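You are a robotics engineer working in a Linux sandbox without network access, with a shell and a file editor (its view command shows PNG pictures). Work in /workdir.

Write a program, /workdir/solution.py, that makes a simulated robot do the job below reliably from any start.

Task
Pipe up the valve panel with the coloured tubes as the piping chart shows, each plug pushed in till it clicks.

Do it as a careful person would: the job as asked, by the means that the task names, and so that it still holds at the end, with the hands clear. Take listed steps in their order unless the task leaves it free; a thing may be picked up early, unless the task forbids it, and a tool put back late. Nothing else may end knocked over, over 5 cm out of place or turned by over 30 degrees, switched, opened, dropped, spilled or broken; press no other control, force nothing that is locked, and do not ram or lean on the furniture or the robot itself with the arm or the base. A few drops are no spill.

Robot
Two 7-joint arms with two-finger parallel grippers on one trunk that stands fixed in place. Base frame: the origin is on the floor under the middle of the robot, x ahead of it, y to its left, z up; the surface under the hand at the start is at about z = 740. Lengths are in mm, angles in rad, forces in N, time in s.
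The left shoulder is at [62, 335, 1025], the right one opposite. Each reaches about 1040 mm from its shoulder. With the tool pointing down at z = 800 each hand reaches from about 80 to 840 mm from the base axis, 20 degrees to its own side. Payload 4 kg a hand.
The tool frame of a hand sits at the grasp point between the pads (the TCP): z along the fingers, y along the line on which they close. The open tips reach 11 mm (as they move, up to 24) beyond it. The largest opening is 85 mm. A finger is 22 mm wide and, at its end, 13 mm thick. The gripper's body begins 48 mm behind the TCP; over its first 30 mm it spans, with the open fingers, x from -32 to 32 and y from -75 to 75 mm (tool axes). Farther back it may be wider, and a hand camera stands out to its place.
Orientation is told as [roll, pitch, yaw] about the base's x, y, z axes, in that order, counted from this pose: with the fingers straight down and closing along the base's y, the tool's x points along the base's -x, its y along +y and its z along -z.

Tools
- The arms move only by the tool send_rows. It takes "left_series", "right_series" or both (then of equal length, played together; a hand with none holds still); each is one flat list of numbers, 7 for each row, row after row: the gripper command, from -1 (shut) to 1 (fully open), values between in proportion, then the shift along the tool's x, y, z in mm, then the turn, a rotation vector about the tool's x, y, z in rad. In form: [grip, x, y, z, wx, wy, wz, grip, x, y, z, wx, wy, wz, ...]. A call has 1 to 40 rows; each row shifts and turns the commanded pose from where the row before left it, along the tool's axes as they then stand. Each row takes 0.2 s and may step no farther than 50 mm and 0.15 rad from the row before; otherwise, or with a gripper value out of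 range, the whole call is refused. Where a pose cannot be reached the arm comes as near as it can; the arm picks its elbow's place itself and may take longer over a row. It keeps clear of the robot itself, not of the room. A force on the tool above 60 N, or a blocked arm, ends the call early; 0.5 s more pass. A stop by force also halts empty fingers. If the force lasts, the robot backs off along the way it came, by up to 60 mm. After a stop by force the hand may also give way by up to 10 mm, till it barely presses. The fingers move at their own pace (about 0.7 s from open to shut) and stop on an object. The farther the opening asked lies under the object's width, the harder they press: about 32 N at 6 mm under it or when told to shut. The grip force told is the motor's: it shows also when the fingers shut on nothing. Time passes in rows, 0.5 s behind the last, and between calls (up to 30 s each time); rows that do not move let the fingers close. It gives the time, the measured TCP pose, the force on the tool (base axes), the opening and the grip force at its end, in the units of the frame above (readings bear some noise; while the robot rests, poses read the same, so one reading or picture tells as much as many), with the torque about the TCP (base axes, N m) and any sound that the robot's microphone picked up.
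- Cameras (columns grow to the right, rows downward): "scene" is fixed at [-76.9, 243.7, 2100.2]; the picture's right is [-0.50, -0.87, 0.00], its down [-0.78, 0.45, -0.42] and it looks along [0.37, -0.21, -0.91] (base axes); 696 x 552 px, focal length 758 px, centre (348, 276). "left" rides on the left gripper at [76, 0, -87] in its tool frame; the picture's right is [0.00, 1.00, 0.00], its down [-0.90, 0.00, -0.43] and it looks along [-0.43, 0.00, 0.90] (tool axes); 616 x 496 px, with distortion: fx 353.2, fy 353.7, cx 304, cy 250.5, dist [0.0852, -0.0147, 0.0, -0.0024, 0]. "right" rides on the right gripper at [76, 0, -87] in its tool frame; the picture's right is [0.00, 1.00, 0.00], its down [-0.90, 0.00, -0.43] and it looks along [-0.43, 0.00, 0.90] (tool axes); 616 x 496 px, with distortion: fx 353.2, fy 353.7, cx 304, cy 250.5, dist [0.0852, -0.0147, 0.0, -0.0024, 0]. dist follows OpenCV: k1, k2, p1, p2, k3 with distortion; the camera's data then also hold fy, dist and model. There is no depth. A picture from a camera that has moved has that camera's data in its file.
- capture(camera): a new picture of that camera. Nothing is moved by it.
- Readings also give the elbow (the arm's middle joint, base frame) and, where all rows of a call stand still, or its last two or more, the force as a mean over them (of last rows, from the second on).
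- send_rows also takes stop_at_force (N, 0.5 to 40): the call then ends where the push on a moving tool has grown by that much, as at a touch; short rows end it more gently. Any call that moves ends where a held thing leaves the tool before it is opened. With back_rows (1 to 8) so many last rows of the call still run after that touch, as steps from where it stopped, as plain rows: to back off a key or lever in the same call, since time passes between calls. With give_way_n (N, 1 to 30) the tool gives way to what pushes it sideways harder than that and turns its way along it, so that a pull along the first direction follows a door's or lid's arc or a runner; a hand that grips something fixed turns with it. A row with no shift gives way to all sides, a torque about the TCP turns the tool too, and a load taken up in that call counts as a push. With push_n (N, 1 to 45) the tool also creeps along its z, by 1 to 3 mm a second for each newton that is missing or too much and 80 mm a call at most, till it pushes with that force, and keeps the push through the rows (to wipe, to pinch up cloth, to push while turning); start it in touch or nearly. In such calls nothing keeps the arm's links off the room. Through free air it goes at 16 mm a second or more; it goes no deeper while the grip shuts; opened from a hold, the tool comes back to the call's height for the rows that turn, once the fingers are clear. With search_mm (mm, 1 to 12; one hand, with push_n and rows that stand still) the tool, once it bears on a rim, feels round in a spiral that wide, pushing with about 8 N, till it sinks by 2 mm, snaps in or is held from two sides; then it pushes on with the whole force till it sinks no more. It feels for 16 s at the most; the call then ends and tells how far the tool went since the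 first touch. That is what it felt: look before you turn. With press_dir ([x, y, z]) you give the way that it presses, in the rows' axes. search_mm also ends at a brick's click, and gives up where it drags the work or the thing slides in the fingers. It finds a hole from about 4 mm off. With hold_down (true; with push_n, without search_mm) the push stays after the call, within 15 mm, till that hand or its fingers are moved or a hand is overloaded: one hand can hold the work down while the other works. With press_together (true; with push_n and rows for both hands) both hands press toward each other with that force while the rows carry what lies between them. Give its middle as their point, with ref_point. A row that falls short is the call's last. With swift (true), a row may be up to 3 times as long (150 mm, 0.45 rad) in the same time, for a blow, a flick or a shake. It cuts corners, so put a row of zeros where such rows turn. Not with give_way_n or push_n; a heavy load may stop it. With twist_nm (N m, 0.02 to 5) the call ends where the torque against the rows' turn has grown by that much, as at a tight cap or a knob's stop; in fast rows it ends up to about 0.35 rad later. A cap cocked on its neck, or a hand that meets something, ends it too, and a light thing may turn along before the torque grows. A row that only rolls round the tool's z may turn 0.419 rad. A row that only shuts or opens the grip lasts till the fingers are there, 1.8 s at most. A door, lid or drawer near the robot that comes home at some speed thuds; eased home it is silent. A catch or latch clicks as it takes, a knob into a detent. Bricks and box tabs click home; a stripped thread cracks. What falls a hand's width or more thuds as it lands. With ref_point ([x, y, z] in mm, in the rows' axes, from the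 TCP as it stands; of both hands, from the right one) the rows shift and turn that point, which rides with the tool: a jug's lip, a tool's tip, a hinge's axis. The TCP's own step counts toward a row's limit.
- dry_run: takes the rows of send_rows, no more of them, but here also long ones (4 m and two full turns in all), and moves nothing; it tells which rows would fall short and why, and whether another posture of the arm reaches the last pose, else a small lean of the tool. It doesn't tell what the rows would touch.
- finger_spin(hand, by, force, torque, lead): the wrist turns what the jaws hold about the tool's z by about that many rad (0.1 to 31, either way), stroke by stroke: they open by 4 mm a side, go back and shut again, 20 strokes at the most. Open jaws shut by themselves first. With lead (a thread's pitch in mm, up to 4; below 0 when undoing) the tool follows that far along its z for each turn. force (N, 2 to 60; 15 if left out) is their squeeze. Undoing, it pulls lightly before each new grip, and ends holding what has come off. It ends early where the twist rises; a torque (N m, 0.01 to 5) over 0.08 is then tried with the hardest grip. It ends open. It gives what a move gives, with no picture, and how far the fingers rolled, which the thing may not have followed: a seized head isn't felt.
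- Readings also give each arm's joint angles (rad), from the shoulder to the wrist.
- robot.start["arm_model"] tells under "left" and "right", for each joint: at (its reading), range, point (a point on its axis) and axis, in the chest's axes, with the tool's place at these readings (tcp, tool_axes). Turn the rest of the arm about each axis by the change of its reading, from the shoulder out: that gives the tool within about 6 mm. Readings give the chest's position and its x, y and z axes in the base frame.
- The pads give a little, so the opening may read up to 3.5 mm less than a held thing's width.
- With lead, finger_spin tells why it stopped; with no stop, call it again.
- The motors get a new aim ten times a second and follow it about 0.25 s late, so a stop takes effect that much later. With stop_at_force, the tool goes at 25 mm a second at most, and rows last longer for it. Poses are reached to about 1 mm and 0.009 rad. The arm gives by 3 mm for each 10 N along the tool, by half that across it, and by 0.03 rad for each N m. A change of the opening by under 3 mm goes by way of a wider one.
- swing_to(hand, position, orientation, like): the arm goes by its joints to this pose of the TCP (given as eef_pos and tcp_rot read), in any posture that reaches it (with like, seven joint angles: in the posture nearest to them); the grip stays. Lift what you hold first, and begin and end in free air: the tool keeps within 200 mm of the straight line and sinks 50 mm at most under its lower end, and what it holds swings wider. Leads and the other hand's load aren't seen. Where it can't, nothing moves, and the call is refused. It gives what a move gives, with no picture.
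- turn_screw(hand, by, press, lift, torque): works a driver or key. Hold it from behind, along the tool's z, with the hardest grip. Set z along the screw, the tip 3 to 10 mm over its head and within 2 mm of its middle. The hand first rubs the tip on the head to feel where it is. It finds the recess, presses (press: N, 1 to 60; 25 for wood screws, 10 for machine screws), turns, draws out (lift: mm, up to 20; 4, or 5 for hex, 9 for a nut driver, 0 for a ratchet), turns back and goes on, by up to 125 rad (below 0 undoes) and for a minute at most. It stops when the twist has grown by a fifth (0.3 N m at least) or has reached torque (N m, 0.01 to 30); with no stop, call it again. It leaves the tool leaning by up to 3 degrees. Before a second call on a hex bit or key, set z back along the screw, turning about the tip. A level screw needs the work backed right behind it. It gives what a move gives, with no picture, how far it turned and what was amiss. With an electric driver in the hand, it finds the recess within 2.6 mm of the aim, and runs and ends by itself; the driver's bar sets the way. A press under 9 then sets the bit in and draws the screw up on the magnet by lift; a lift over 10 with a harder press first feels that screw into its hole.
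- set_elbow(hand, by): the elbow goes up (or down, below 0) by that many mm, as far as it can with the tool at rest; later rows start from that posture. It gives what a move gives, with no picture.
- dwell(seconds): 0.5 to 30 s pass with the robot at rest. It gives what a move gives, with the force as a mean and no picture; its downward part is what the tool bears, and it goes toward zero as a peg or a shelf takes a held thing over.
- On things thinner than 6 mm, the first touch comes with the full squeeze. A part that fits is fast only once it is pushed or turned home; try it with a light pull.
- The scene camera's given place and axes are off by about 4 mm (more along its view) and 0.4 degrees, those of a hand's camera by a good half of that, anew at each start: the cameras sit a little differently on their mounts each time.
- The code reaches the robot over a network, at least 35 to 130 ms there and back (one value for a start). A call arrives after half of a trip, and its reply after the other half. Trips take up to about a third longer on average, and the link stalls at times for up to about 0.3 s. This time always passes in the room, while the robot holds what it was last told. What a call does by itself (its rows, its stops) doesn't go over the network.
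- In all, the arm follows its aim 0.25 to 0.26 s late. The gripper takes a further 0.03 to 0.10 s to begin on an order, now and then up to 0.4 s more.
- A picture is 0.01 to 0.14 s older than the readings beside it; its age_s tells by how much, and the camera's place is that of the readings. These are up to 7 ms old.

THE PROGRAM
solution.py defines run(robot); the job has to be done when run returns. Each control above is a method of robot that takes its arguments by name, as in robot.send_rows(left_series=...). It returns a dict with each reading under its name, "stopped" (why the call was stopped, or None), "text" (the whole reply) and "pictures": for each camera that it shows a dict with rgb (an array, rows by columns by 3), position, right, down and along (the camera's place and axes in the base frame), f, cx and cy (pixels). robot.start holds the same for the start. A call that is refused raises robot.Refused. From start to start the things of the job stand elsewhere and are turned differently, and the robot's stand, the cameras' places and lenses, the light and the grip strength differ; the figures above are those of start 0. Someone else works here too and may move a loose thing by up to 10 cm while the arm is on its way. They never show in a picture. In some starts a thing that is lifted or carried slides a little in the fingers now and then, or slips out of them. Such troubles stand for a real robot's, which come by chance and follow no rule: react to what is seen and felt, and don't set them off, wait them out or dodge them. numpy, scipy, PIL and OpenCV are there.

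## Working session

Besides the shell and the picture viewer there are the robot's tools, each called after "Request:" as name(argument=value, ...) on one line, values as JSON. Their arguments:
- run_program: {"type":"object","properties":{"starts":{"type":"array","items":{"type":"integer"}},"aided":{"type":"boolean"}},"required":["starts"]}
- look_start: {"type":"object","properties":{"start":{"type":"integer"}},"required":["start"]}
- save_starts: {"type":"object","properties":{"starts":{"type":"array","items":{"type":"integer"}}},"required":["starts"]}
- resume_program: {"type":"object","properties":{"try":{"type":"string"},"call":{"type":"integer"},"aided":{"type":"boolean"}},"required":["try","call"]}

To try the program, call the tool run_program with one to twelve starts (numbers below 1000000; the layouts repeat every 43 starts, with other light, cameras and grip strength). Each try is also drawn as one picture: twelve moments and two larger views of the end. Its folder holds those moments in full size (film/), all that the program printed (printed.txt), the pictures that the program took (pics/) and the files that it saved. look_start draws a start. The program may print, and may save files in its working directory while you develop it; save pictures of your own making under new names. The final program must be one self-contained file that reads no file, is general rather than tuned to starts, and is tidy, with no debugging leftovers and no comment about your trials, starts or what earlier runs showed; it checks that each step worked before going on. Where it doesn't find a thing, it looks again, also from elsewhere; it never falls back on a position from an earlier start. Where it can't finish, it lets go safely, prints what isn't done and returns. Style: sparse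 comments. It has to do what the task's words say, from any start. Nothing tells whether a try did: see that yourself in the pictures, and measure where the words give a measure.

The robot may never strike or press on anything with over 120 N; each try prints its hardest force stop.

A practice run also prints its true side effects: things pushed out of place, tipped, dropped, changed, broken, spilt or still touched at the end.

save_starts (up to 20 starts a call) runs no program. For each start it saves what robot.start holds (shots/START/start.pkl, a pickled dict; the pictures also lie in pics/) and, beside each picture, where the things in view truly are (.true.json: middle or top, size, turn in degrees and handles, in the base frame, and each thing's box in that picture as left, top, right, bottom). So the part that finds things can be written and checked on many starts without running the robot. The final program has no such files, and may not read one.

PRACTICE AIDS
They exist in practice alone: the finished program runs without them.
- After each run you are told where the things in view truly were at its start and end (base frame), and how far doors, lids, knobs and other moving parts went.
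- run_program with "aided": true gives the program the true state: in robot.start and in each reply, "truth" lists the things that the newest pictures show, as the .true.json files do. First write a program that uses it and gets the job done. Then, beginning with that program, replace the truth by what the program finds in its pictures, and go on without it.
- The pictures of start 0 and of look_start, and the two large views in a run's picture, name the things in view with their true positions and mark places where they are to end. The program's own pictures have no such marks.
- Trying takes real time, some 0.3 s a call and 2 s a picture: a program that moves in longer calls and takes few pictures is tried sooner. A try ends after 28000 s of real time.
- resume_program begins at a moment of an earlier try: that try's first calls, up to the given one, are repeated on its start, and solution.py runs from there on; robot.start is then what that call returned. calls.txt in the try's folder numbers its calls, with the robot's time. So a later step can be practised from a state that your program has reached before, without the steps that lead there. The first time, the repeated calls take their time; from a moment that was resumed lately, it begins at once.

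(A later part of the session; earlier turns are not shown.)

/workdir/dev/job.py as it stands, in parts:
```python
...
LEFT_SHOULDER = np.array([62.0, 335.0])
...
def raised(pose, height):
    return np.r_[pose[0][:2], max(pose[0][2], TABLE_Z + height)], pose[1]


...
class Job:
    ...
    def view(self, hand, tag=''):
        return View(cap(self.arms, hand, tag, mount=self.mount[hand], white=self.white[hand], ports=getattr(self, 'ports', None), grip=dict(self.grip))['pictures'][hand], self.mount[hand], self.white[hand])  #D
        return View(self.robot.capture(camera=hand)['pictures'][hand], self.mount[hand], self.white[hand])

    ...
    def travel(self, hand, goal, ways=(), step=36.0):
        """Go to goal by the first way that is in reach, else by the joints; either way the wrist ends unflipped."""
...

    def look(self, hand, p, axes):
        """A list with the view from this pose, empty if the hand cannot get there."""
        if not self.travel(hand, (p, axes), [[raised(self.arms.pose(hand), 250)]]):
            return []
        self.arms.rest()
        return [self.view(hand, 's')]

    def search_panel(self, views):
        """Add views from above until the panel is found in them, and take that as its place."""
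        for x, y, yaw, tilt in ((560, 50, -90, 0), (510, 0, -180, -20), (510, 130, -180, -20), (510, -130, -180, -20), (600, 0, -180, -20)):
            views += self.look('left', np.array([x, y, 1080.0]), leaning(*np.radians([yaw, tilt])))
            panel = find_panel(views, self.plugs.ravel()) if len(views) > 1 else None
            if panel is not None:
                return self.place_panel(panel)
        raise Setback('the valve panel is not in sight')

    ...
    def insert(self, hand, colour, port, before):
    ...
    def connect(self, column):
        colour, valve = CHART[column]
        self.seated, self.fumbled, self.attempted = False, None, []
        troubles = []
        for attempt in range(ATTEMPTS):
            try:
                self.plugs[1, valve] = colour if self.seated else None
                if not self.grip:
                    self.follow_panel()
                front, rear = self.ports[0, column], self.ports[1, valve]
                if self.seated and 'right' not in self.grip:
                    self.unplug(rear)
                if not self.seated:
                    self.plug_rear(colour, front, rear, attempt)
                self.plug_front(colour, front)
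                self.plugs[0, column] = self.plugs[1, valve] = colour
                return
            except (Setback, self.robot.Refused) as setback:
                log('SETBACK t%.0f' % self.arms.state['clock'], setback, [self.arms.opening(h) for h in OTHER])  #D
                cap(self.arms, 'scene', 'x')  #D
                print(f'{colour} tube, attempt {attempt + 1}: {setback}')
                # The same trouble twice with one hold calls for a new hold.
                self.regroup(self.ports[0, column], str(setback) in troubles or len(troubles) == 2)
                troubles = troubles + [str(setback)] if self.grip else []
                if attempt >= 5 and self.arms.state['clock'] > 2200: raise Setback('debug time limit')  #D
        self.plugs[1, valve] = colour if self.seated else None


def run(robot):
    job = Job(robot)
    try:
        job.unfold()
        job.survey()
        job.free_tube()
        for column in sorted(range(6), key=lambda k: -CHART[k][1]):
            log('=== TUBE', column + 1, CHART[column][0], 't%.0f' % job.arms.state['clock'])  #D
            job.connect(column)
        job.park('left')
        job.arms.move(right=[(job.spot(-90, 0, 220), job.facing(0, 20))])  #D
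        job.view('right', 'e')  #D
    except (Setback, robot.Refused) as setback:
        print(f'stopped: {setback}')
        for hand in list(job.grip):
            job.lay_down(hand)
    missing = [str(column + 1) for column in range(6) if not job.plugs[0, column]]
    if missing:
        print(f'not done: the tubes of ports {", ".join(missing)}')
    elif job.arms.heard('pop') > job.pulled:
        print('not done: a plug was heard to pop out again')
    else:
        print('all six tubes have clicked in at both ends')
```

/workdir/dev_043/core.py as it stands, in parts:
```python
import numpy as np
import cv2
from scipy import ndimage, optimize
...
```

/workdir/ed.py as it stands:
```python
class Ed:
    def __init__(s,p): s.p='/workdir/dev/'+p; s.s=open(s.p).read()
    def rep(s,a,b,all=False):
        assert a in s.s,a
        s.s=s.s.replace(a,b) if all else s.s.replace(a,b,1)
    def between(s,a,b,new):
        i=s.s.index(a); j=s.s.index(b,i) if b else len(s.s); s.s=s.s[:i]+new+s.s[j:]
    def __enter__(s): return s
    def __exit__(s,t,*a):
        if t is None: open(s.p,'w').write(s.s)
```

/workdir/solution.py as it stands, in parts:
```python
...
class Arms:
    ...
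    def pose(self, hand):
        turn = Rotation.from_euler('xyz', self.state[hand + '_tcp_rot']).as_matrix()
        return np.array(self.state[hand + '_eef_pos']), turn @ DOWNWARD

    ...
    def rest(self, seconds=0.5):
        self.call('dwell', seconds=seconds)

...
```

View /workdir/runs/047_start55/film.png

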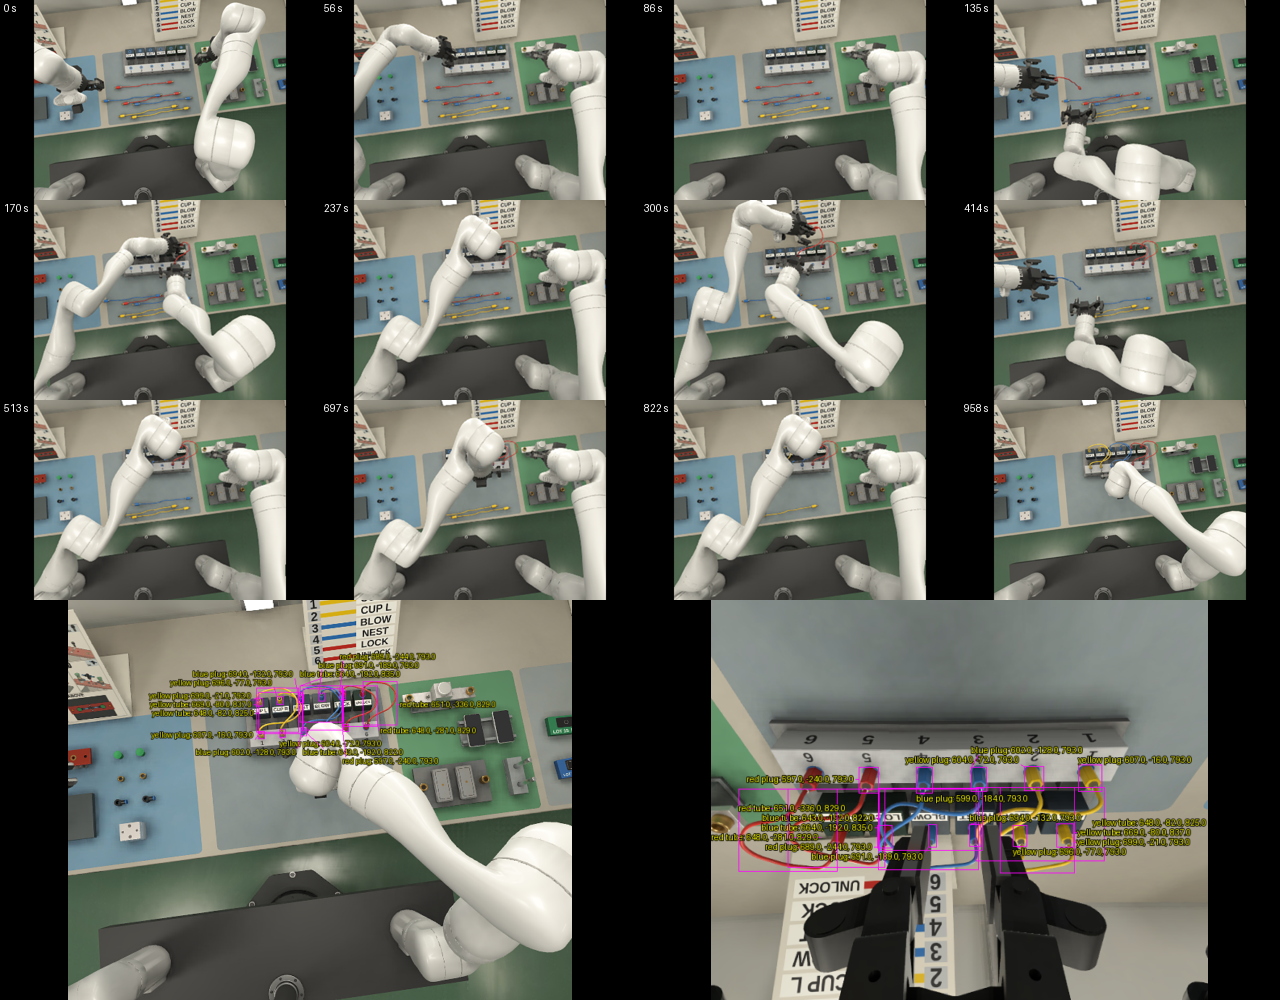

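```bash
cd /workdir; cat > /tmp/e.py <<'EOF'
import sys; sys.path.insert(0,'/workdir')
from ed import Ed
with Ed('job.py') as e:
    e.between("    def look(self, hand, p, axes):", "    def search_panel", '''    def look(self, p, axes):
        """A list with the left camera's view from as near this pose as its reach allows, empty if it cannot get there."""
        outward = p[:2] - LEFT_SHOULDER
        p = np.r_[LEFT_SHOULDER + outward * min(1, 635 / np.linalg.norm(outward)), p[2]]
        if not self.travel('left', (p, axes), [[raised(self.arms.pose('left'), 250)]]):
            return []
        self.arms.rest()
        return [self.view('left', 's')]

''')
    e.rep("self.look('left', ", "self.look(", all=True)
EOF
python3 /tmp/e.py; python3 final.py; wc solution.py; python3 -m pyflakes solution.py 2>&1 | head; awk 'length>140{print FILENAME": "FNR": "length}' solution.py; sed -n '/^# Tool frame, in a slanted/,/def slant_pose/p' solution.py
```

```text
 1195  7533 61566 solution.py
python3.13: No module named pyflakes
solution.py: 267: 141
solution.py: 791: 142
solution.py: 824: 143
solution.py: 854: 142
solution.py: 972: 146
solution.py: 1025: 145
# Tool frame, in a slanted grip: the pin's direction, the way square to it toward the wrist, and the plug's middle.
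PIN = np.array([np.sin(SLANT), 0.0, np.cos(SLANT)])
BEHIND = np.array([np.cos(SLANT), 0.0, -np.sin(SLANT)])
TABLE_GRIP = np.array([1.3, 0.0, 27.2])
AIR_GRIP = np.array([4.8, 0.0, 25.4])
CAMERA = np.array([76.0, 0.0, -87.0])
OPEN = 24.0
# The gripper's outline as (half width, half thickness, z), with the fingers at OPEN.
GRIPPER = ((26, 11, 24), (28, 12, -5), (45, 13, -28), (53, 15, -45), (67, 15, -70), (36, 34, -60), (40, 40, -130), (50, 50, -200))
PARK = {'left': (np.array([480.0, 330.0, 1080.0]), leaning(np.radians(-80), SLANT)),
        'right': (np.array([500.0, -420.0, 1080.0]), leaning(np.radians(-20), np.radians(25)))}
POSTURE = {'left': [-0.5, 0.4, 0, 1.8, -0.8, 1.3, -1.0], 'right': [0.3, 0.3, 0, 1.6, 0.3, 1.1, 1.9]}
# Where each hand views the panel from: (ahead, left, height), (yaw, tilt).
SURVEY = {'left': [((10, 20, 130), (-270, -35)), ((-10, 60, 170), (-180, -25)), ((30, 110, 150), (-80, 30))],
          'right': [((20, -30, 200), (-90, -15)), ((-10, -30, 130), (-170, -35)), ((20, 0, 230), (-10, 0)), ((-20, 0, 115), (-10, 35))]}
CHART = [('yellow', 1), ('yellow', 0), ('blue', 3), ('blue', 2), ('red', 4), ('red', 5)]
# How much farther a hand may lean to right its plug before its camera comes too low.
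ASKEW = {'left': 0.2, 'right': 0.25}
LEFT_SHOULDER = np.array([62.0, 335.0])
ATTEMPTS = 12


class Setback(Exception):
    pass


def holding(middle, axes, grip):
    """The tool pose at which a plug gripped at grip (tool frame) has its middle at middle."""
    return middle - axes @ grip, axes


def beside(middle, axes, behind, above=0, aside=0):
    """The tool pose that stops short of taking a hanging plug by these distances."""
    return holding(middle + axes @ (behind * BEHIND - above * PIN - [0, aside, 0]), axes, AIR_GRIP)


def raised(pose, height):
    return np.r_[pose[0][:2], max(pose[0][2], TABLE_Z + height)], pose[1]


def strain(middle, yaw):
    """How awkward a lying plug is for the left arm, with the wrist far out or in line with the forearm."""
    outward, pin = middle[:2] - LEFT_SHOULDER, heading(yaw)[:2]
    return max(0, np.linalg.norm(outward - 280 * pin) - 600) / 400 + 0.1 * (unit(outward) @ pin > 0.95)


def tube_clearance(axes, axis):
    """How far a hand that takes a leaning plug keeps its fingers and palm from the tube rising behind it."""
    x, y, z = (AIR_GRIP + (np.outer(np.arange(0, 120, 3), unit(UP + 0.2 * axis)) - 36 * axis) @ axes).T
    return min(np.max([-13 - x, 20 - abs(y), z - 26], 0).min(), np.maximum(-34 - x, z + 46).min() + 8)


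def finger_mask(pose, middle):
    """A test for rays that meet a finger of the hand at pose before they get to middle."""
    def hidden(eye, rays):
        origin, d = (eye - pose[0]) @ pose[1], rays @ pose[1] + 1e-9
        hit = np.zeros(len(rays), bool)
        for side in (-1, 1):
            a, b = (([-11.5, 6.5 * side, -60] - origin) / d, ([11.5, 22 * side, 24.5] - origin) / d)
            enter, leave = np.minimum(a, b).max(1), np.maximum(a, b).min(1)
            hit |= (enter < leave) & (enter < rays @ (middle - eye) + 3)
        return hit
    return hidden


class Job:
    def __init__(self, robot):
        self.robot = robot
        self.arms = Arms(robot)
        self.mount = {hand: np.zeros(6) for hand in OTHER}
        self.white = {hand: np.ones(3) for hand in OTHER}
        self.grip = {}
        self.pin = {}
        self.attempted = []
        self.pulled = 0
        self.plugs = np.full((2, 6), None)

    def view(self, hand):
        return View(self.robot.capture(camera=hand)['pictures'][hand], self.mount[hand], self.white[hand])

    def spot(self, ahead, left, height):
        """A point measured from the middle of the front row of ports, at the table."""
        middle = self.ports[0].mean(0)
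        return np.r_[middle[:2], TABLE_Z + height] + ahead * heading(self.yaw) + left * heading(self.yaw + np.pi / 2)

    def located(self, points):
        """The inverse of spot: ahead, left and height of the points."""
        return ((points - self.spot(0, 0, 0)) @ rotation(UP * self.yaw)).T

    def facing(self, yaw, tilt=45):
        return leaning(self.yaw + np.radians(yaw), np.radians(tilt))

    def holds(self, hand):
        return hand in self.grip and 10.5 < self.arms.opening(hand) < 17

    def check_grips(self):
        for hand in self.grip:
            if not self.holds(hand):
                raise Setback(f'the {hand} hand has no plug')

    def move(self, step=36.0, **paths):
        arrived = self.arms.move(step, **paths)
        self.check_grips()
        if not arrived:
            raise Setback('a move did not get there')

    def travel(self, hand, goal, ways=(), step=36.0):
        """Go to goal by the first way that is in reach, else by the joints; either way the wrist ends unflipped."""
        arms = self.arms
        for way in [*ways, []]:
            if arms.can_reach(**{hand: way + [goal]}):
                arms.move(step, **{hand: way + [goal]})
                break
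        if not arms.is_at(hand, *goal) or arms.state[hand + '_joint angles'][5] < 0:
            arms.move(step, **{hand: [raised(arms.pose(hand), 320)]})
            arms.swing(hand, *goal, POSTURE[hand])
        return arms.is_at(hand, *goal)

    def take(self, hand, grip):
        self.arms.set_gap(hand, 0)
        self.grip[hand], self.pin[hand] = grip, PIN
        self.check_grips()

    def let_go(self, hand, back=45):
        self.grip.pop(hand, None)
        self.arms.set_gap(hand, max(OPEN, self.arms.gap[hand]))
        p, axes = self.arms.pose(hand)
        self.arms.move(18, **{hand: [(p - back * axes[:, 2], axes)]})

    def carrying(self, hand, middle, axes):
        """The pose near axes at which the hand's plug stands upright at middle."""
        return holding(middle, aligned(axes, self.pin[hand], -UP), self.grip[hand])

    def park(self, hand):
        p, axes = self.arms.pose(hand)
        outward = np.array([0, np.copysign(150, PARK[hand][0][1]), 0])
        ways = [[raised((p, axes), 290)], [raised((p, axes), 180), raised((p + outward, axes), 200), raised((p + outward, axes), 290)]]
        if self.travel(hand, PARK[hand], ways) and abs(self.arms.state[hand + '_joint angles'][2]) > 0.75:
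            # The shoulder winds up over many moves.
            self.arms.swing(hand, *PARK[hand], POSTURE[hand])

    def unfold(self):
        arms = self.arms
        arms.gap = dict.fromkeys(OTHER, OPEN)
        arms.move(**{hand: [raised(arms.pose(hand), 360)] for hand in OTHER})
        for hand in ('right', 'left'):
            p, axes = PARK[hand]
            if not any(arms.swing(hand, p + shift, axes, POSTURE[hand]) for shift in ([0, 0, 0], [50, 0, 50], [-40, 0, 80])):
                raise Setback(f'the {hand} arm cannot get into its working posture')

    def look(self, p, axes):
        """A list with the left camera's view from as near this pose as its reach allows, empty if it cannot get there."""
        outward = p[:2] - LEFT_SHOULDER
        p = np.r_[LEFT_SHOULDER + outward * min(1, 635 / np.linalg.norm(outward)), p[2]]
        if not self.travel('left', (p, axes), [[raised(self.arms.pose('left'), 250)]]):
            return []
        self.arms.rest()
        return [self.view('left')]

    def search_panel(self, views):
        """Add views from above until the panel is found in them, and take that as its place."""
        for x, y, yaw, tilt in ((560, 50, -90, 0), (510, 0, -180, -20), (510, 130, -180, -20), (510, -130, -180, -20), (600, 0, -180, -20)):
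            views += self.look(np.array([x, y, 1080.0]), leaning(*np.radians([yaw, tilt])))
            panel = find_panel(views, self.plugs.ravel()) if len(views) > 1 else None
            if panel is not None:
                return self.place_panel(panel)
        raise Setback('the valve panel is not in sight')

    def place_panel(self, panel):
        self.panel, self.ports, self.yaw = panel, port_grid(*panel), panel[2]

    def follow_panel(self):
        """Make sure that the panel still stands where it did, else find it anew."""
        views = self.look(self.spot(-20, 0, 340), self.facing(-180, -20))
        seen = [any(find_ring(view, port, 6) is not None for view in views) for port in self.ports[np.equal(self.plugs, None)]]
        if np.mean(seen) < 0.5:
            self.search_panel(views)
            views += self.look(self.spot(-10, 60, 220), self.facing(-180, -25))
            self.place_panel(fit_panel({'left': views, 'right': []}, self.panel, self.plugs.ravel(), self.mount)[0])

    def survey(self):
        """Find the panel and measure it, together with both cameras' mounts, from several sides."""
        views = {hand: [] for hand in OTHER}
        self.search_panel(views['left'])
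        for hand, poses in SURVEY.items():
            for spot, lean in poses:
                if self.arms.move(**{hand: [(self.spot(*spot), self.facing(*lean))]}):
                    self.arms.rest()
                    views[hand].append(self.view(hand))
            self.park(hand)
            if not views[hand]:
                raise Setback(f'the {hand} hand cannot view the panel')
        panel, self.mount = fit_panel(views, self.panel, self.plugs.ravel(), self.mount)
        self.place_panel(panel)
        self.white = {hand: white_of(views[hand], self.ports) for hand in OTHER}

    def meets_panel(self, pose, narrower=0.0):
        hull = np.array([[s * thick, t * (wide - narrower), z] for wide, thick, z in GRIPPER for s in (-1, 1) for t in (-1, 1)])
        ahead, left, height = self.located(pose[0] + hull @ pose[1].T)
        piped = left < (2.5 - min(np.flatnonzero(self.plugs[0]), default=99)) * PORT_PITCH + 45
        plate = (abs(left) < 190) & (ahead > -42) & (height < 12)
        block = (abs(left) < 174) & (ahead > -33) & (height < 49)
        return np.any(plate | block | (piped & (ahead > -14) & (height < 125)))

    def scan_table(self, sideways):
        views = [view for left in sideways for view in self.look(self.spot(-148, left, 350), self.facing(-180, 0))]
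        return self.map_table(views)

    def map_table(self, views):
        if not views:
            raise Setback('the table cannot be viewed')
        x, y, _ = self.spot(0, 0, 0)
        return TableMap(views, x - 350, x + 150, y - 450, y + 450)

    def pinned_side(self):
        """The side (1 for the left, -1 for the right) on which a tube runs in under a corner of the panel, else 0."""
        def lies(table, colour, ahead, left):
            spots = np.array([self.spot(a, b, 0) for a in ahead for b in left])
            return table.at(table.layers[colour], spots, np.zeros(len(spots)), [0], [0]).max() > 0.4

        front = self.scan_table([0])
        for side in (1, -1):
            for colour in COLOURS:
                if lies(front, colour, [-38, -36], side * np.arange(60, 184)) and not lies(front, colour, range(-50, -30), [side * 183]):
                    end = self.map_table(self.look(self.spot(-20, 150 * side, 300), self.facing(-180, -20)))
                    if lies(end, colour, range(-35, 40), side * np.arange(204, 212)):
                        return side
        return 0

    def shift_panel(self, side, back):
        """Lift one end of the panel by its front block, jog it back by so much and set it down again."""
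        arms, hand = self.arms, 'left' if side > 0 else 'right'
        block = self.spot(-7, 150 * side, 54), self.facing(-90, 0)
        self.park('left')
        arms.gap[hand] = 62
        if arms.move(**{hand: [raised(block, 200), raised(block, 90)]}) and arms.move(10, **{hand: [block]}):
            arms.set_gap(hand, 0)
            for _ in range(10):
                if arms.pose(hand)[0][2] < block[0][2] + 25 and arms.force(hand)[2] > -30:
                    arms.nudge(hand, 5 * UP, rows=3, rest=2)
            for _ in range(round(abs(back) / 8)):
                arms.nudge(hand, np.copysign(9, back) * heading(self.yaw), rows=3, rest=2)
            for _ in range(25):
                if arms.force(hand)[2] < -3:
                    arms.nudge(hand, -3 * UP, rest=3)
            arms.set_gap(hand, 62)
        if not any(arms.move(20, **{hand: [raised(arms.pose(hand), 200)]}) for _ in range(3)):
            raise Setback('the hand does not come clear of the panel')
        arms.gap[hand] = OPEN
        self.park(hand)
        self.survey()

    def free_tube(self):
        """If a tube is caught under the panel, work that end backward until the tube lies clear."""
        side = self.pinned_side()
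        home = self.spot(0, 150 * side, 0)
        for goal in (32, 48, 0, 32, 48):
            if not side or (goal == 0 and not self.pinned_side()):
                break
            self.shift_panel(side, goal + self.located(home)[0])

    def slant_pose(self, middle, yaw):
```

```bash
cd /workdir; cat > /tmp/e.py <<'EOF'
import sys; sys.path.insert(0,'/workdir')
from ed import Ed
with Ed('core.py') as e:
    e.rep("import numpy as np\n", '''"""Pipes up the valve panel.

For each tube, the left hand lifts one plug and the right hand takes the other as it hangs. The left plug goes into
its valve and the right one into its numbered port, each watched by both hand cameras and pushed until it clicks.
"""
import numpy as np
''')
with Ed('job.py') as e:
    e.rep("CHART = [('yellow', 1), ('yellow', 0), ('blue', 3), ('blue', 2), ('red', 4), ('red', 5)]\n", """# The valves from the left, and the piping chart's rows for ports 1 to 6.
VALVES = ['CUP L', 'CUP R', 'NEST', 'BLOW', 'LOCK', 'UNLOCK']
CHART = [('yellow', 'CUP R'), ('yellow', 'CUP L'), ('blue', 'BLOW'), ('blue', 'NEST'), ('red', 'LOCK'), ('red', 'UNLOCK')]
""")
    e.rep("        colour, valve = CHART[column]\n", "        colour, valve = CHART[column][0], VALVES.index(CHART[column][1])\n")
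    e.rep("key=lambda k: -CHART[k][1]):", "key=lambda k: -VALVES.index(CHART[k][1])):")
EOF
python3 /tmp/e.py; python3 final.py; rm -rf dev_048; cp -r dev dev_048; cp solution.py final_048.py; sed -n '/def connect/,$p' solution.py; python3 - <<'EOF'
import ast,builtins
src=open('/workdir/solution.py').read(); t=ast.parse(src)
names={n.id for n in ast.walk(t) if isinstance(n,ast.Name) and isinstance(n.ctx,ast.Load)}
defs={n.id for n in ast.walk(t) if isinstance(n,ast.Name) and isinstance(n.ctx,ast.Store)}|{n.name for n in ast.walk(t) if isinstance(n,(ast.FunctionDef,ast.ClassDef))}|{a.arg for n in ast.walk(t) if isinstance(n,ast.arguments) for a in n.args+n.kwonlyargs+[x for x in (n.vararg,n.kwarg) if x]}|{n.name for n in ast.walk(t) if isinstance(n,ast.ExceptHandler)}
print('undefined',names-defs-set(dir(builtins)))
attrs={n.attr for n in ast.walk(t) if isinstance(n,ast.Attribute) and isinstance(n.ctx,ast.Load)}
print('unused',{n.name for n in ast.walk(t) if isinstance(n,ast.FunctionDef)}-names-attrs, {n.id for b in t.body if isinstance(b,ast.Assign) for n in ast.walk(b) if isinstance(n,ast.Name) and isinstance(n.ctx,ast.Store)}-names)
print('attrs stored, never read',{n.attr for n in ast.walk(t) if isinstance(n,ast.Attribute) and isinstance(n.ctx,ast.Store)}-attrs)
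EOF
```

```text
    def connect(self, column):
        colour, valve = CHART[column][0], VALVES.index(CHART[column][1])
        self.seated, self.fumbled, self.attempted = False, None, []
        troubles = []
        for attempt in range(ATTEMPTS):
            try:
                self.plugs[1, valve] = colour if self.seated else None
                if not self.grip:
                    self.follow_panel()
                front, rear = self.ports[0, column], self.ports[1, valve]
                if self.seated and 'right' not in self.grip:
                    self.unplug(rear)
                if not self.seated:
                    self.plug_rear(colour, front, rear, attempt)
                self.plug_front(colour, front)
                self.plugs[0, column] = self.plugs[1, valve] = colour
                return
            except (Setback, self.robot.Refused) as setback:
                print(f'{colour} tube, attempt {attempt + 1}: {setback}')
                # The same trouble twice with one hold calls for a new hold.
                self.regroup(self.ports[0, column], str(setback) in troubles or len(troubles) == 2)
                troubles = troubles + [str(setback)] if self.grip else []
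        self.plugs[1, valve] = colour if self.seated else None


def run(robot):
    job = Job(robot)
    try:
        job.unfold()
        job.survey()
        job.free_tube()
        for column in sorted(range(6), key=lambda k: -VALVES.index(CHART[k][1])):
            job.connect(column)
        job.park('left')
    except (Setback, robot.Refused) as setback:
        print(f'stopped: {setback}')
        for hand in list(job.grip):
            job.lay_down(hand)
    missing = [str(column + 1) for column in range(6) if not job.plugs[0, column]]
    if missing:
        print(f'not done: the tubes of ports {", ".join(missing)}')
    elif job.arms.heard('pop') > job.pulled:
        print('not done: a plug was heard to pop out again')
    else:
        print('all six tubes have clicked in at both ends')
undefined {'optimize', 'Rotation', 'np', 'cv2', 'ndimage'}
unused {'__init__', 'run'} set()
attrs stored, never read set()
```

Request:
run_program(starts=[32,33,34,35,36,37])

```text
start 32: the program ran to its end; ended at 1077 s after 954 calls; force stops 0; side effects: none; picture: runs/048_start32/film.png
truly, at the start (base frame, mm): yellow tube middle [302.0, -71.0, 743.0]; yellow plug middle [316.0, 72.0, 746.0], turned -113.0 degrees; yellow plug middle [288.0, -214.0, 746.0], turned -126.0 degrees; yellow tube middle [333.0, 84.0, 743.0]; yellow plug middle [341.0, 227.0, 746.0], turned -111.0 degrees; yellow plug middle [325.0, -59.0, 746.0], turned -124.0 degrees; blue tube middle [351.0, -108.0, 743.0]; blue plug middle [364.0, 35.0, 746.0], turned -134.0 degrees; blue plug middle [338.0, -251.0, 746.0], turned -72.0 degrees; blue tube middle [404.0, 34.0, 743.0]; blue plug middle [385.0, 176.0, 746.0], turned -127.0 degrees; blue plug middle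 [423.0, -108.0, 746.0], turned -100.0 degrees; red tube middle [417.0, -67.0, 743.0]; red plug middle [443.0, 74.0, 746.0], turned -106.0 degrees; red plug middle [391.0, -208.0, 746.0], turned -136.0 degrees; red tube middle [457.0, 87.0, 743.0]
truly, at the end (base frame, mm): yellow tube middle [594.0, 84.0, 833.0]; yellow plug middle [636.0, 149.0, 793.0], turned -145.0 degrees; yellow plug middle [543.0, 93.0, 793.0], turned -139.0 degrees; yellow tube middle [589.0, 88.0, 819.0]; yellow plug middle [636.0, 93.0, 793.0], turned -82.0 degrees; yellow plug middle [544.0, 149.0, 793.0], turned -91.0 degrees; blue tube middle [608.0, -23.0, 837.0]; blue plug middle [543.0, -19.0, 793.0], turned 78.0 degrees; blue plug middle [635.0, 37.0, 793.0], turned 100.0 degrees; blue tube middle [587.0, -24.0, 820.0]; blue plug middle [635.0, -19.0, 793.0], turned -81.0 degrees; blue plug middle [543.0, 37.0, 793.0], turned -100.0 degrees; red tube middle [595.0, -113.0, 828.0]; red plug middle [542.0, -75.0, 793.0], turned 72.0 degrees; red plug middle [634.0, -75.0, 793.0], turned 100.0 degrees; red tube middle [597.0, -169.0, 826.0]
yellow tube, attempt 1: the plug does not click in
all six tubes have clicked in at both ends

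start 33: the program ran to its end; ended at 1017 s after 872 calls; force stops 0; side effects: none; picture: runs/048_start33/film.png
truly, at the start (base frame, mm): yellow tube middle [278.0, -140.0, 743.0]; yellow plug middle [277.0, 3.0, 746.0], turned 79.0 degrees; yellow plug middle [283.0, -284.0, 746.0], turned 112.0 degrees; yellow tube middle [260.0, -38.0, 743.0]; yellow plug middle [245.0, 104.0, 746.0], turned 66.0 degrees; yellow plug middle [268.0, -181.0, 746.0], turned 87.0 degrees; blue tube middle [321.0, -19.0, 743.0]; blue plug middle [317.0, 124.0, 746.0], turned -128.0 degrees; blue plug middle [325.0, -162.0, 746.0], turned -66.0 degrees; blue tube middle [377.0, 36.0, 743.0]; blue plug middle [393.0, 178.0, 746.0], turned -135.0 degrees; blue plug middle [362.0, -107.0, 746.0], turned -74.0 degrees; red tube middle [422.0, -150.0, 743.0]; red plug middle [390.0, -10.0, 746.0], turned 11.0 degrees; red plug middle [454.0, -290.0, 746.0], turned -164.0 degrees; red tube middle [411.0, -41.0, 744.0]
truly, at the end (base frame, mm): yellow tube middle [561.0, 28.0, 831.0]; yellow plug middle [587.0, 88.0, 793.0], turned -80.0 degrees; yellow plug middle [494.0, 33.0, 793.0], turned -95.0 degrees; yellow tube middle [539.0, 28.0, 819.0]; yellow plug middle [586.0, 32.0, 793.0], turned -79.0 degrees; yellow plug middle [495.0, 89.0, 793.0], turned -91.0 degrees; blue tube middle [538.0, -84.0, 819.0]; blue plug middle [585.0, -80.0, 794.0], turned -80.0 degrees; blue plug middle [494.0, -23.0, 793.0], turned -99.0 degrees; blue tube middle [559.0, -84.0, 832.0]; blue plug middle [586.0, -24.0, 793.0], turned -80.0 degrees; blue plug middle [493.0, -79.0, 793.0], turned -104.0 degrees; red tube middle [547.0, -173.0, 827.0]; red plug middle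 [585.0, -136.0, 793.0], turned -79.0 degrees; red plug middle [493.0, -135.0, 793.0], turned -111.0 degrees; red tube middle [547.0, -229.0, 829.0]
all six tubes have clicked in at both ends

start 34: the program ran to its end; ended at 2703 s after 2583 calls; force stops 0; side effects: none; picture: runs/048_start34/film.png
truly, at the start (base frame, mm): yellow tube middle [258.0, -20.0, 743.0]; yellow plug middle [251.0, 124.0, 746.0], turned -105.0 degrees; yellow plug middle [265.0, -163.0, 746.0], turned -118.0 degrees; yellow tube middle [279.0, 135.0, 743.0]; yellow plug middle [275.0, 278.0, 746.0], turned -106.0 degrees; yellow plug middle [282.0, -9.0, 746.0], turned -119.0 degrees; blue tube middle [339.0, 76.0, 743.0]; blue plug middle [336.0, 220.0, 746.0], turned 161.0 degrees; blue plug middle [346.0, -67.0, 746.0], turned 146.0 degrees; blue tube middle [374.0, 159.0, 743.0]; blue plug middle [386.0, 301.0, 746.0], turned -20.0 degrees; blue plug middle [396.0, 19.0, 746.0], turned 3.0 degrees; red tube middle [435.0, -4.0, 743.0]; red plug middle [381.0, 127.0, 747.0], turned -169.0 degrees; red plug middle [456.0, -143.0, 746.0], turned -71.0 degrees; red tube middle [421.0, 85.0, 745.0]
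truly, at the end (base frame, mm): yellow tube middle [571.0, 210.0, 833.0]; yellow plug middle [595.0, 270.0, 793.0], turned -78.0 degrees; yellow plug middle [503.0, 214.0, 793.0], turned -88.0 degrees; yellow tube middle [550.0, 209.0, 820.0]; yellow plug middle [595.0, 214.0, 793.0], turned -77.0 degrees; yellow plug middle [503.0, 270.0, 793.0], turned -87.0 degrees; blue tube middle [550.0, 98.0, 818.0]; blue plug middle [595.0, 102.0, 793.0], turned -78.0 degrees; blue plug middle [503.0, 158.0, 793.0], turned -89.0 degrees; blue tube middle [542.0, 97.0, 838.0]; blue plug middle [503.0, 102.0, 793.0], turned -88.0 degrees; blue plug middle [595.0, 158.0, 793.0], turned 132.0 degrees; red tube middle [338.0, 138.0, 759.0]; red plug middle [371.0, 134.0, 748.0], turned 146.0 degrees; red plug middle [334.0, 95.0, 747.0], turned -96.0 degrees; red tube middle [558.0, -48.0, 826.0]
red tube, attempt 1: the left hand has no plug
red tube, attempt 2: a move did not get there
red tube, attempt 3: the port is not where it was
red tube, attempt 4: the plug does not click in
red tube, attempt 5: the port is not where it was
red tube, attempt 6: no red tube can be picked up
red tube, attempt 7: the port is not where it was
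red tube, attempt 8: a move did not get there
red tube, attempt 9: the port is not where it was
red tube, attempt 10: the right hand has no plug
red tube, attempt 11: a move did not get there
red tube, attempt 12: the right hand has no plug
blue tube, attempt 1: the port is not where it was
blue tube, attempt 2: a move did not get there
not done: the tubes of ports 5

start 35: the program ran to its end; ended at 964 s after 841 calls; force stops 0; side effects: none; picture: runs/048_start35/film.png
truly, at the start (base frame, mm): yellow tube middle [342.0, 25.0, 743.0]; yellow plug middle [342.0, 168.0, 746.0], turned -107.0 degrees; yellow plug middle [343.0, -119.0, 746.0], turned -121.0 degrees; yellow tube middle [382.0, 193.0, 743.0]; yellow plug middle [374.0, 336.0, 746.0], turned -105.0 degrees; yellow plug middle [390.0, 50.0, 746.0], turned -118.0 degrees; blue tube middle [514.0, -98.0, 743.0]; blue plug middle [506.0, 46.0, 746.0], turned -117.0 degrees; blue plug middle [521.0, -241.0, 746.0], turned -67.0 degrees; blue tube middle [440.0, 98.0, 743.0]; blue plug middle [430.0, 241.0, 746.0], turned -125.0 degrees; blue plug middle [450.0, -46.0, 746.0], turned -63.0 degrees; red tube middle [482.0, 69.0, 743.0]; red plug middle [480.0, 212.0, 746.0], turned -101.0 degrees; red plug middle [484.0, -75.0, 746.0], turned -121.0 degrees; red tube middle [513.0, 92.0, 743.0]
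truly, at the end (base frame, mm): yellow tube middle [657.0, 114.0, 833.0]; yellow plug middle [682.0, 174.0, 793.0], turned -79.0 degrees; yellow plug middle [590.0, 117.0, 793.0], turned -93.0 degrees; yellow tube middle [637.0, 113.0, 819.0]; yellow plug middle [683.0, 118.0, 793.0], turned -79.0 degrees; yellow plug middle [590.0, 173.0, 793.0], turned -89.0 degrees; blue tube middle [657.0, 1.0, 835.0]; blue plug middle [683.0, 62.0, 793.0], turned -78.0 degrees; blue plug middle [592.0, 5.0, 793.0], turned -101.0 degrees; blue tube middle [636.0, 1.0, 820.0]; blue plug middle [684.0, 6.0, 793.0], turned -78.0 degrees; blue plug middle [591.0, 61.0, 793.0], turned -97.0 degrees; red tube middle [649.0, -144.0, 829.0]; red plug middle [685.0, -106.0, 793.0], turned -79.0 degrees; red plug middle [593.0, -107.0, 793.0], turned -110.0 degrees; red tube middle [648.0, -88.0, 828.0]
all six tubes have clicked in at both ends

start 36: the program ran to its end; ended at 947 s after 766 calls; force stops 0; side effects: none; picture: runs/048_start36/film.png
truly, at the start (base frame, mm): yellow tube middle [308.0, -12.0, 743.0]; yellow plug middle [309.0, 131.0, 746.0], turned -108.0 degrees; yellow plug middle [307.0, -156.0, 746.0], turned -121.0 degrees; yellow tube middle [346.0, 5.0, 743.0]; yellow plug middle [343.0, 148.0, 746.0], turned -107.0 degrees; yellow plug middle [348.0, -139.0, 746.0], turned -120.0 degrees; blue tube middle [372.0, -65.0, 743.0]; blue plug middle [358.0, 78.0, 746.0], turned -124.0 degrees; blue plug middle [385.0, -208.0, 746.0], turned -62.0 degrees; blue tube middle [387.0, 99.0, 743.0]; blue plug middle [376.0, 242.0, 746.0], turned -127.0 degrees; blue plug middle [398.0, -44.0, 746.0], turned -63.0 degrees; red tube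 middle [444.0, -126.0, 743.0]; red plug middle [451.0, 17.0, 746.0], turned -105.0 degrees; red plug middle [437.0, -270.0, 746.0], turned -125.0 degrees; red tube middle [470.0, 34.0, 743.0]
truly, at the end (base frame, mm): yellow tube middle [597.0, 105.0, 819.0]; yellow plug middle [644.0, 107.0, 793.0], turned -85.0 degrees; yellow plug middle [556.0, 168.0, 793.0], turned -94.0 degrees; yellow tube middle [618.0, 105.0, 834.0]; yellow plug middle [648.0, 163.0, 793.0], turned -83.0 degrees; yellow plug middle [552.0, 112.0, 793.0], turned -96.0 degrees; blue tube middle [611.0, -8.0, 836.0]; blue plug middle [546.0, 1.0, 793.0], turned 75.0 degrees; blue plug middle [641.0, 51.0, 793.0], turned 96.0 degrees; blue tube middle [590.0, -8.0, 822.0]; blue plug middle [638.0, -5.0, 793.0], turned -83.0 degrees; blue plug middle [549.0, 57.0, 793.0], turned -100.0 degrees; red tube middle [591.0, -153.0, 832.0]; red plug middle [539.0, -111.0, 793.0], turned 66.0 degrees; red plug middle [631.0, -117.0, 793.0], turned 97.0 degrees; red tube middle [595.0, -96.0, 825.0]
all six tubes have clicked in at both ends

start 37: the program ran to its end; ended at 887 s after 734 calls; force stops 0; side effects: none; picture: runs/048_start37/film.png
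truly, at the start (base frame, mm): yellow tube middle [289.0, -109.0, 743.0]; yellow plug middle [288.0, 34.0, 746.0], turned -107.0 degrees; yellow plug middle [290.0, -253.0, 746.0], turned -120.0 degrees; yellow tube middle [348.0, 37.0, 743.0]; yellow plug middle [369.0, 179.0, 746.0], turned -116.0 degrees; yellow plug middle [326.0, -105.0, 746.0], turned -129.0 degrees; blue tube middle [357.0, -107.0, 743.0]; blue plug middle [375.0, 35.0, 746.0], turned -137.0 degrees; blue plug middle [339.0, -250.0, 746.0], turned -74.0 degrees; blue tube middle [407.0, 25.0, 743.0]; blue plug middle [419.0, 168.0, 746.0], turned -134.0 degrees; blue plug middle [395.0, -118.0, 746.0], turned -72.0 degrees; red tube middle [434.0, -145.0, 743.0]; red plug middle [429.0, -2.0, 746.0], turned -100.0 degrees; red plug middle [439.0, -288.0, 746.0], turned -120.0 degrees; red tube middle [464.0, 7.0, 743.0]
truly, at the end (base frame, mm): yellow tube middle [614.0, 65.0, 832.0]; yellow plug middle [636.0, 127.0, 793.0], turned -76.0 degrees; yellow plug middle [547.0, 65.0, 793.0], turned -92.0 degrees; yellow tube middle [593.0, 64.0, 818.0]; yellow plug middle [639.0, 71.0, 793.0], turned -77.0 degrees; yellow plug middle [544.0, 121.0, 793.0], turned -88.0 degrees; blue tube middle [619.0, -48.0, 835.0]; blue plug middle [554.0, -47.0, 793.0], turned 78.0 degrees; blue plug middle [643.0, 15.0, 793.0], turned 104.0 degrees; blue tube middle [598.0, -50.0, 823.0]; blue plug middle [646.0, -41.0, 793.0], turned -77.0 degrees; blue plug middle [551.0, 9.0, 793.0], turned -97.0 degrees; red tube middle [618.0, -193.0, 832.0]; red plug middle [561.0, -158.0, 793.0], turned 74.0 degrees; red plug middle [653.0, -153.0, 793.0], turned 104.0 degrees; red tube middle [614.0, -137.0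, 832.0]
all six tubes have clicked in at both ends
```

```bash
cd /workdir; cat runs/048_start34/printed.txt | head -80; wc -l dev/*.py solution.py
```

```text
red tube, attempt 1: the left hand has no plug
red tube, attempt 2: a move did not get there
red tube, attempt 3: the port is not where it was
red tube, attempt 4: the plug does not click in
red tube, attempt 5: the port is not where it was
red tube, attempt 6: no red tube can be picked up
red tube, attempt 7: the port is not where it was
red tube, attempt 8: a move did not get there
red tube, attempt 9: the port is not where it was
red tube, attempt 10: the right hand has no plug
red tube, attempt 11: a move did not get there
red tube, attempt 12: the right hand has no plug
blue tube, attempt 1: the port is not where it was
blue tube, attempt 2: a move did not get there
not done: the tubes of ports 5
   167 dev/core.py
    38 dev/dbg.py
    41 dev/e1.py
    26 dev/e2.py
    25 dev/inject.py
   771 dev/job.py
    31 dev/kink.py
    94 dev/panel.py
     6 dev/pin.py
    28 dev/pin2.py
    34 dev/pin3.py
   143 dev/plugs.py
    25 dev/sw.py
    13 dev/sw2.py
    60 dev/view.py
    46 dev/zone.py
  1202 solution.py
  2750 total
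```

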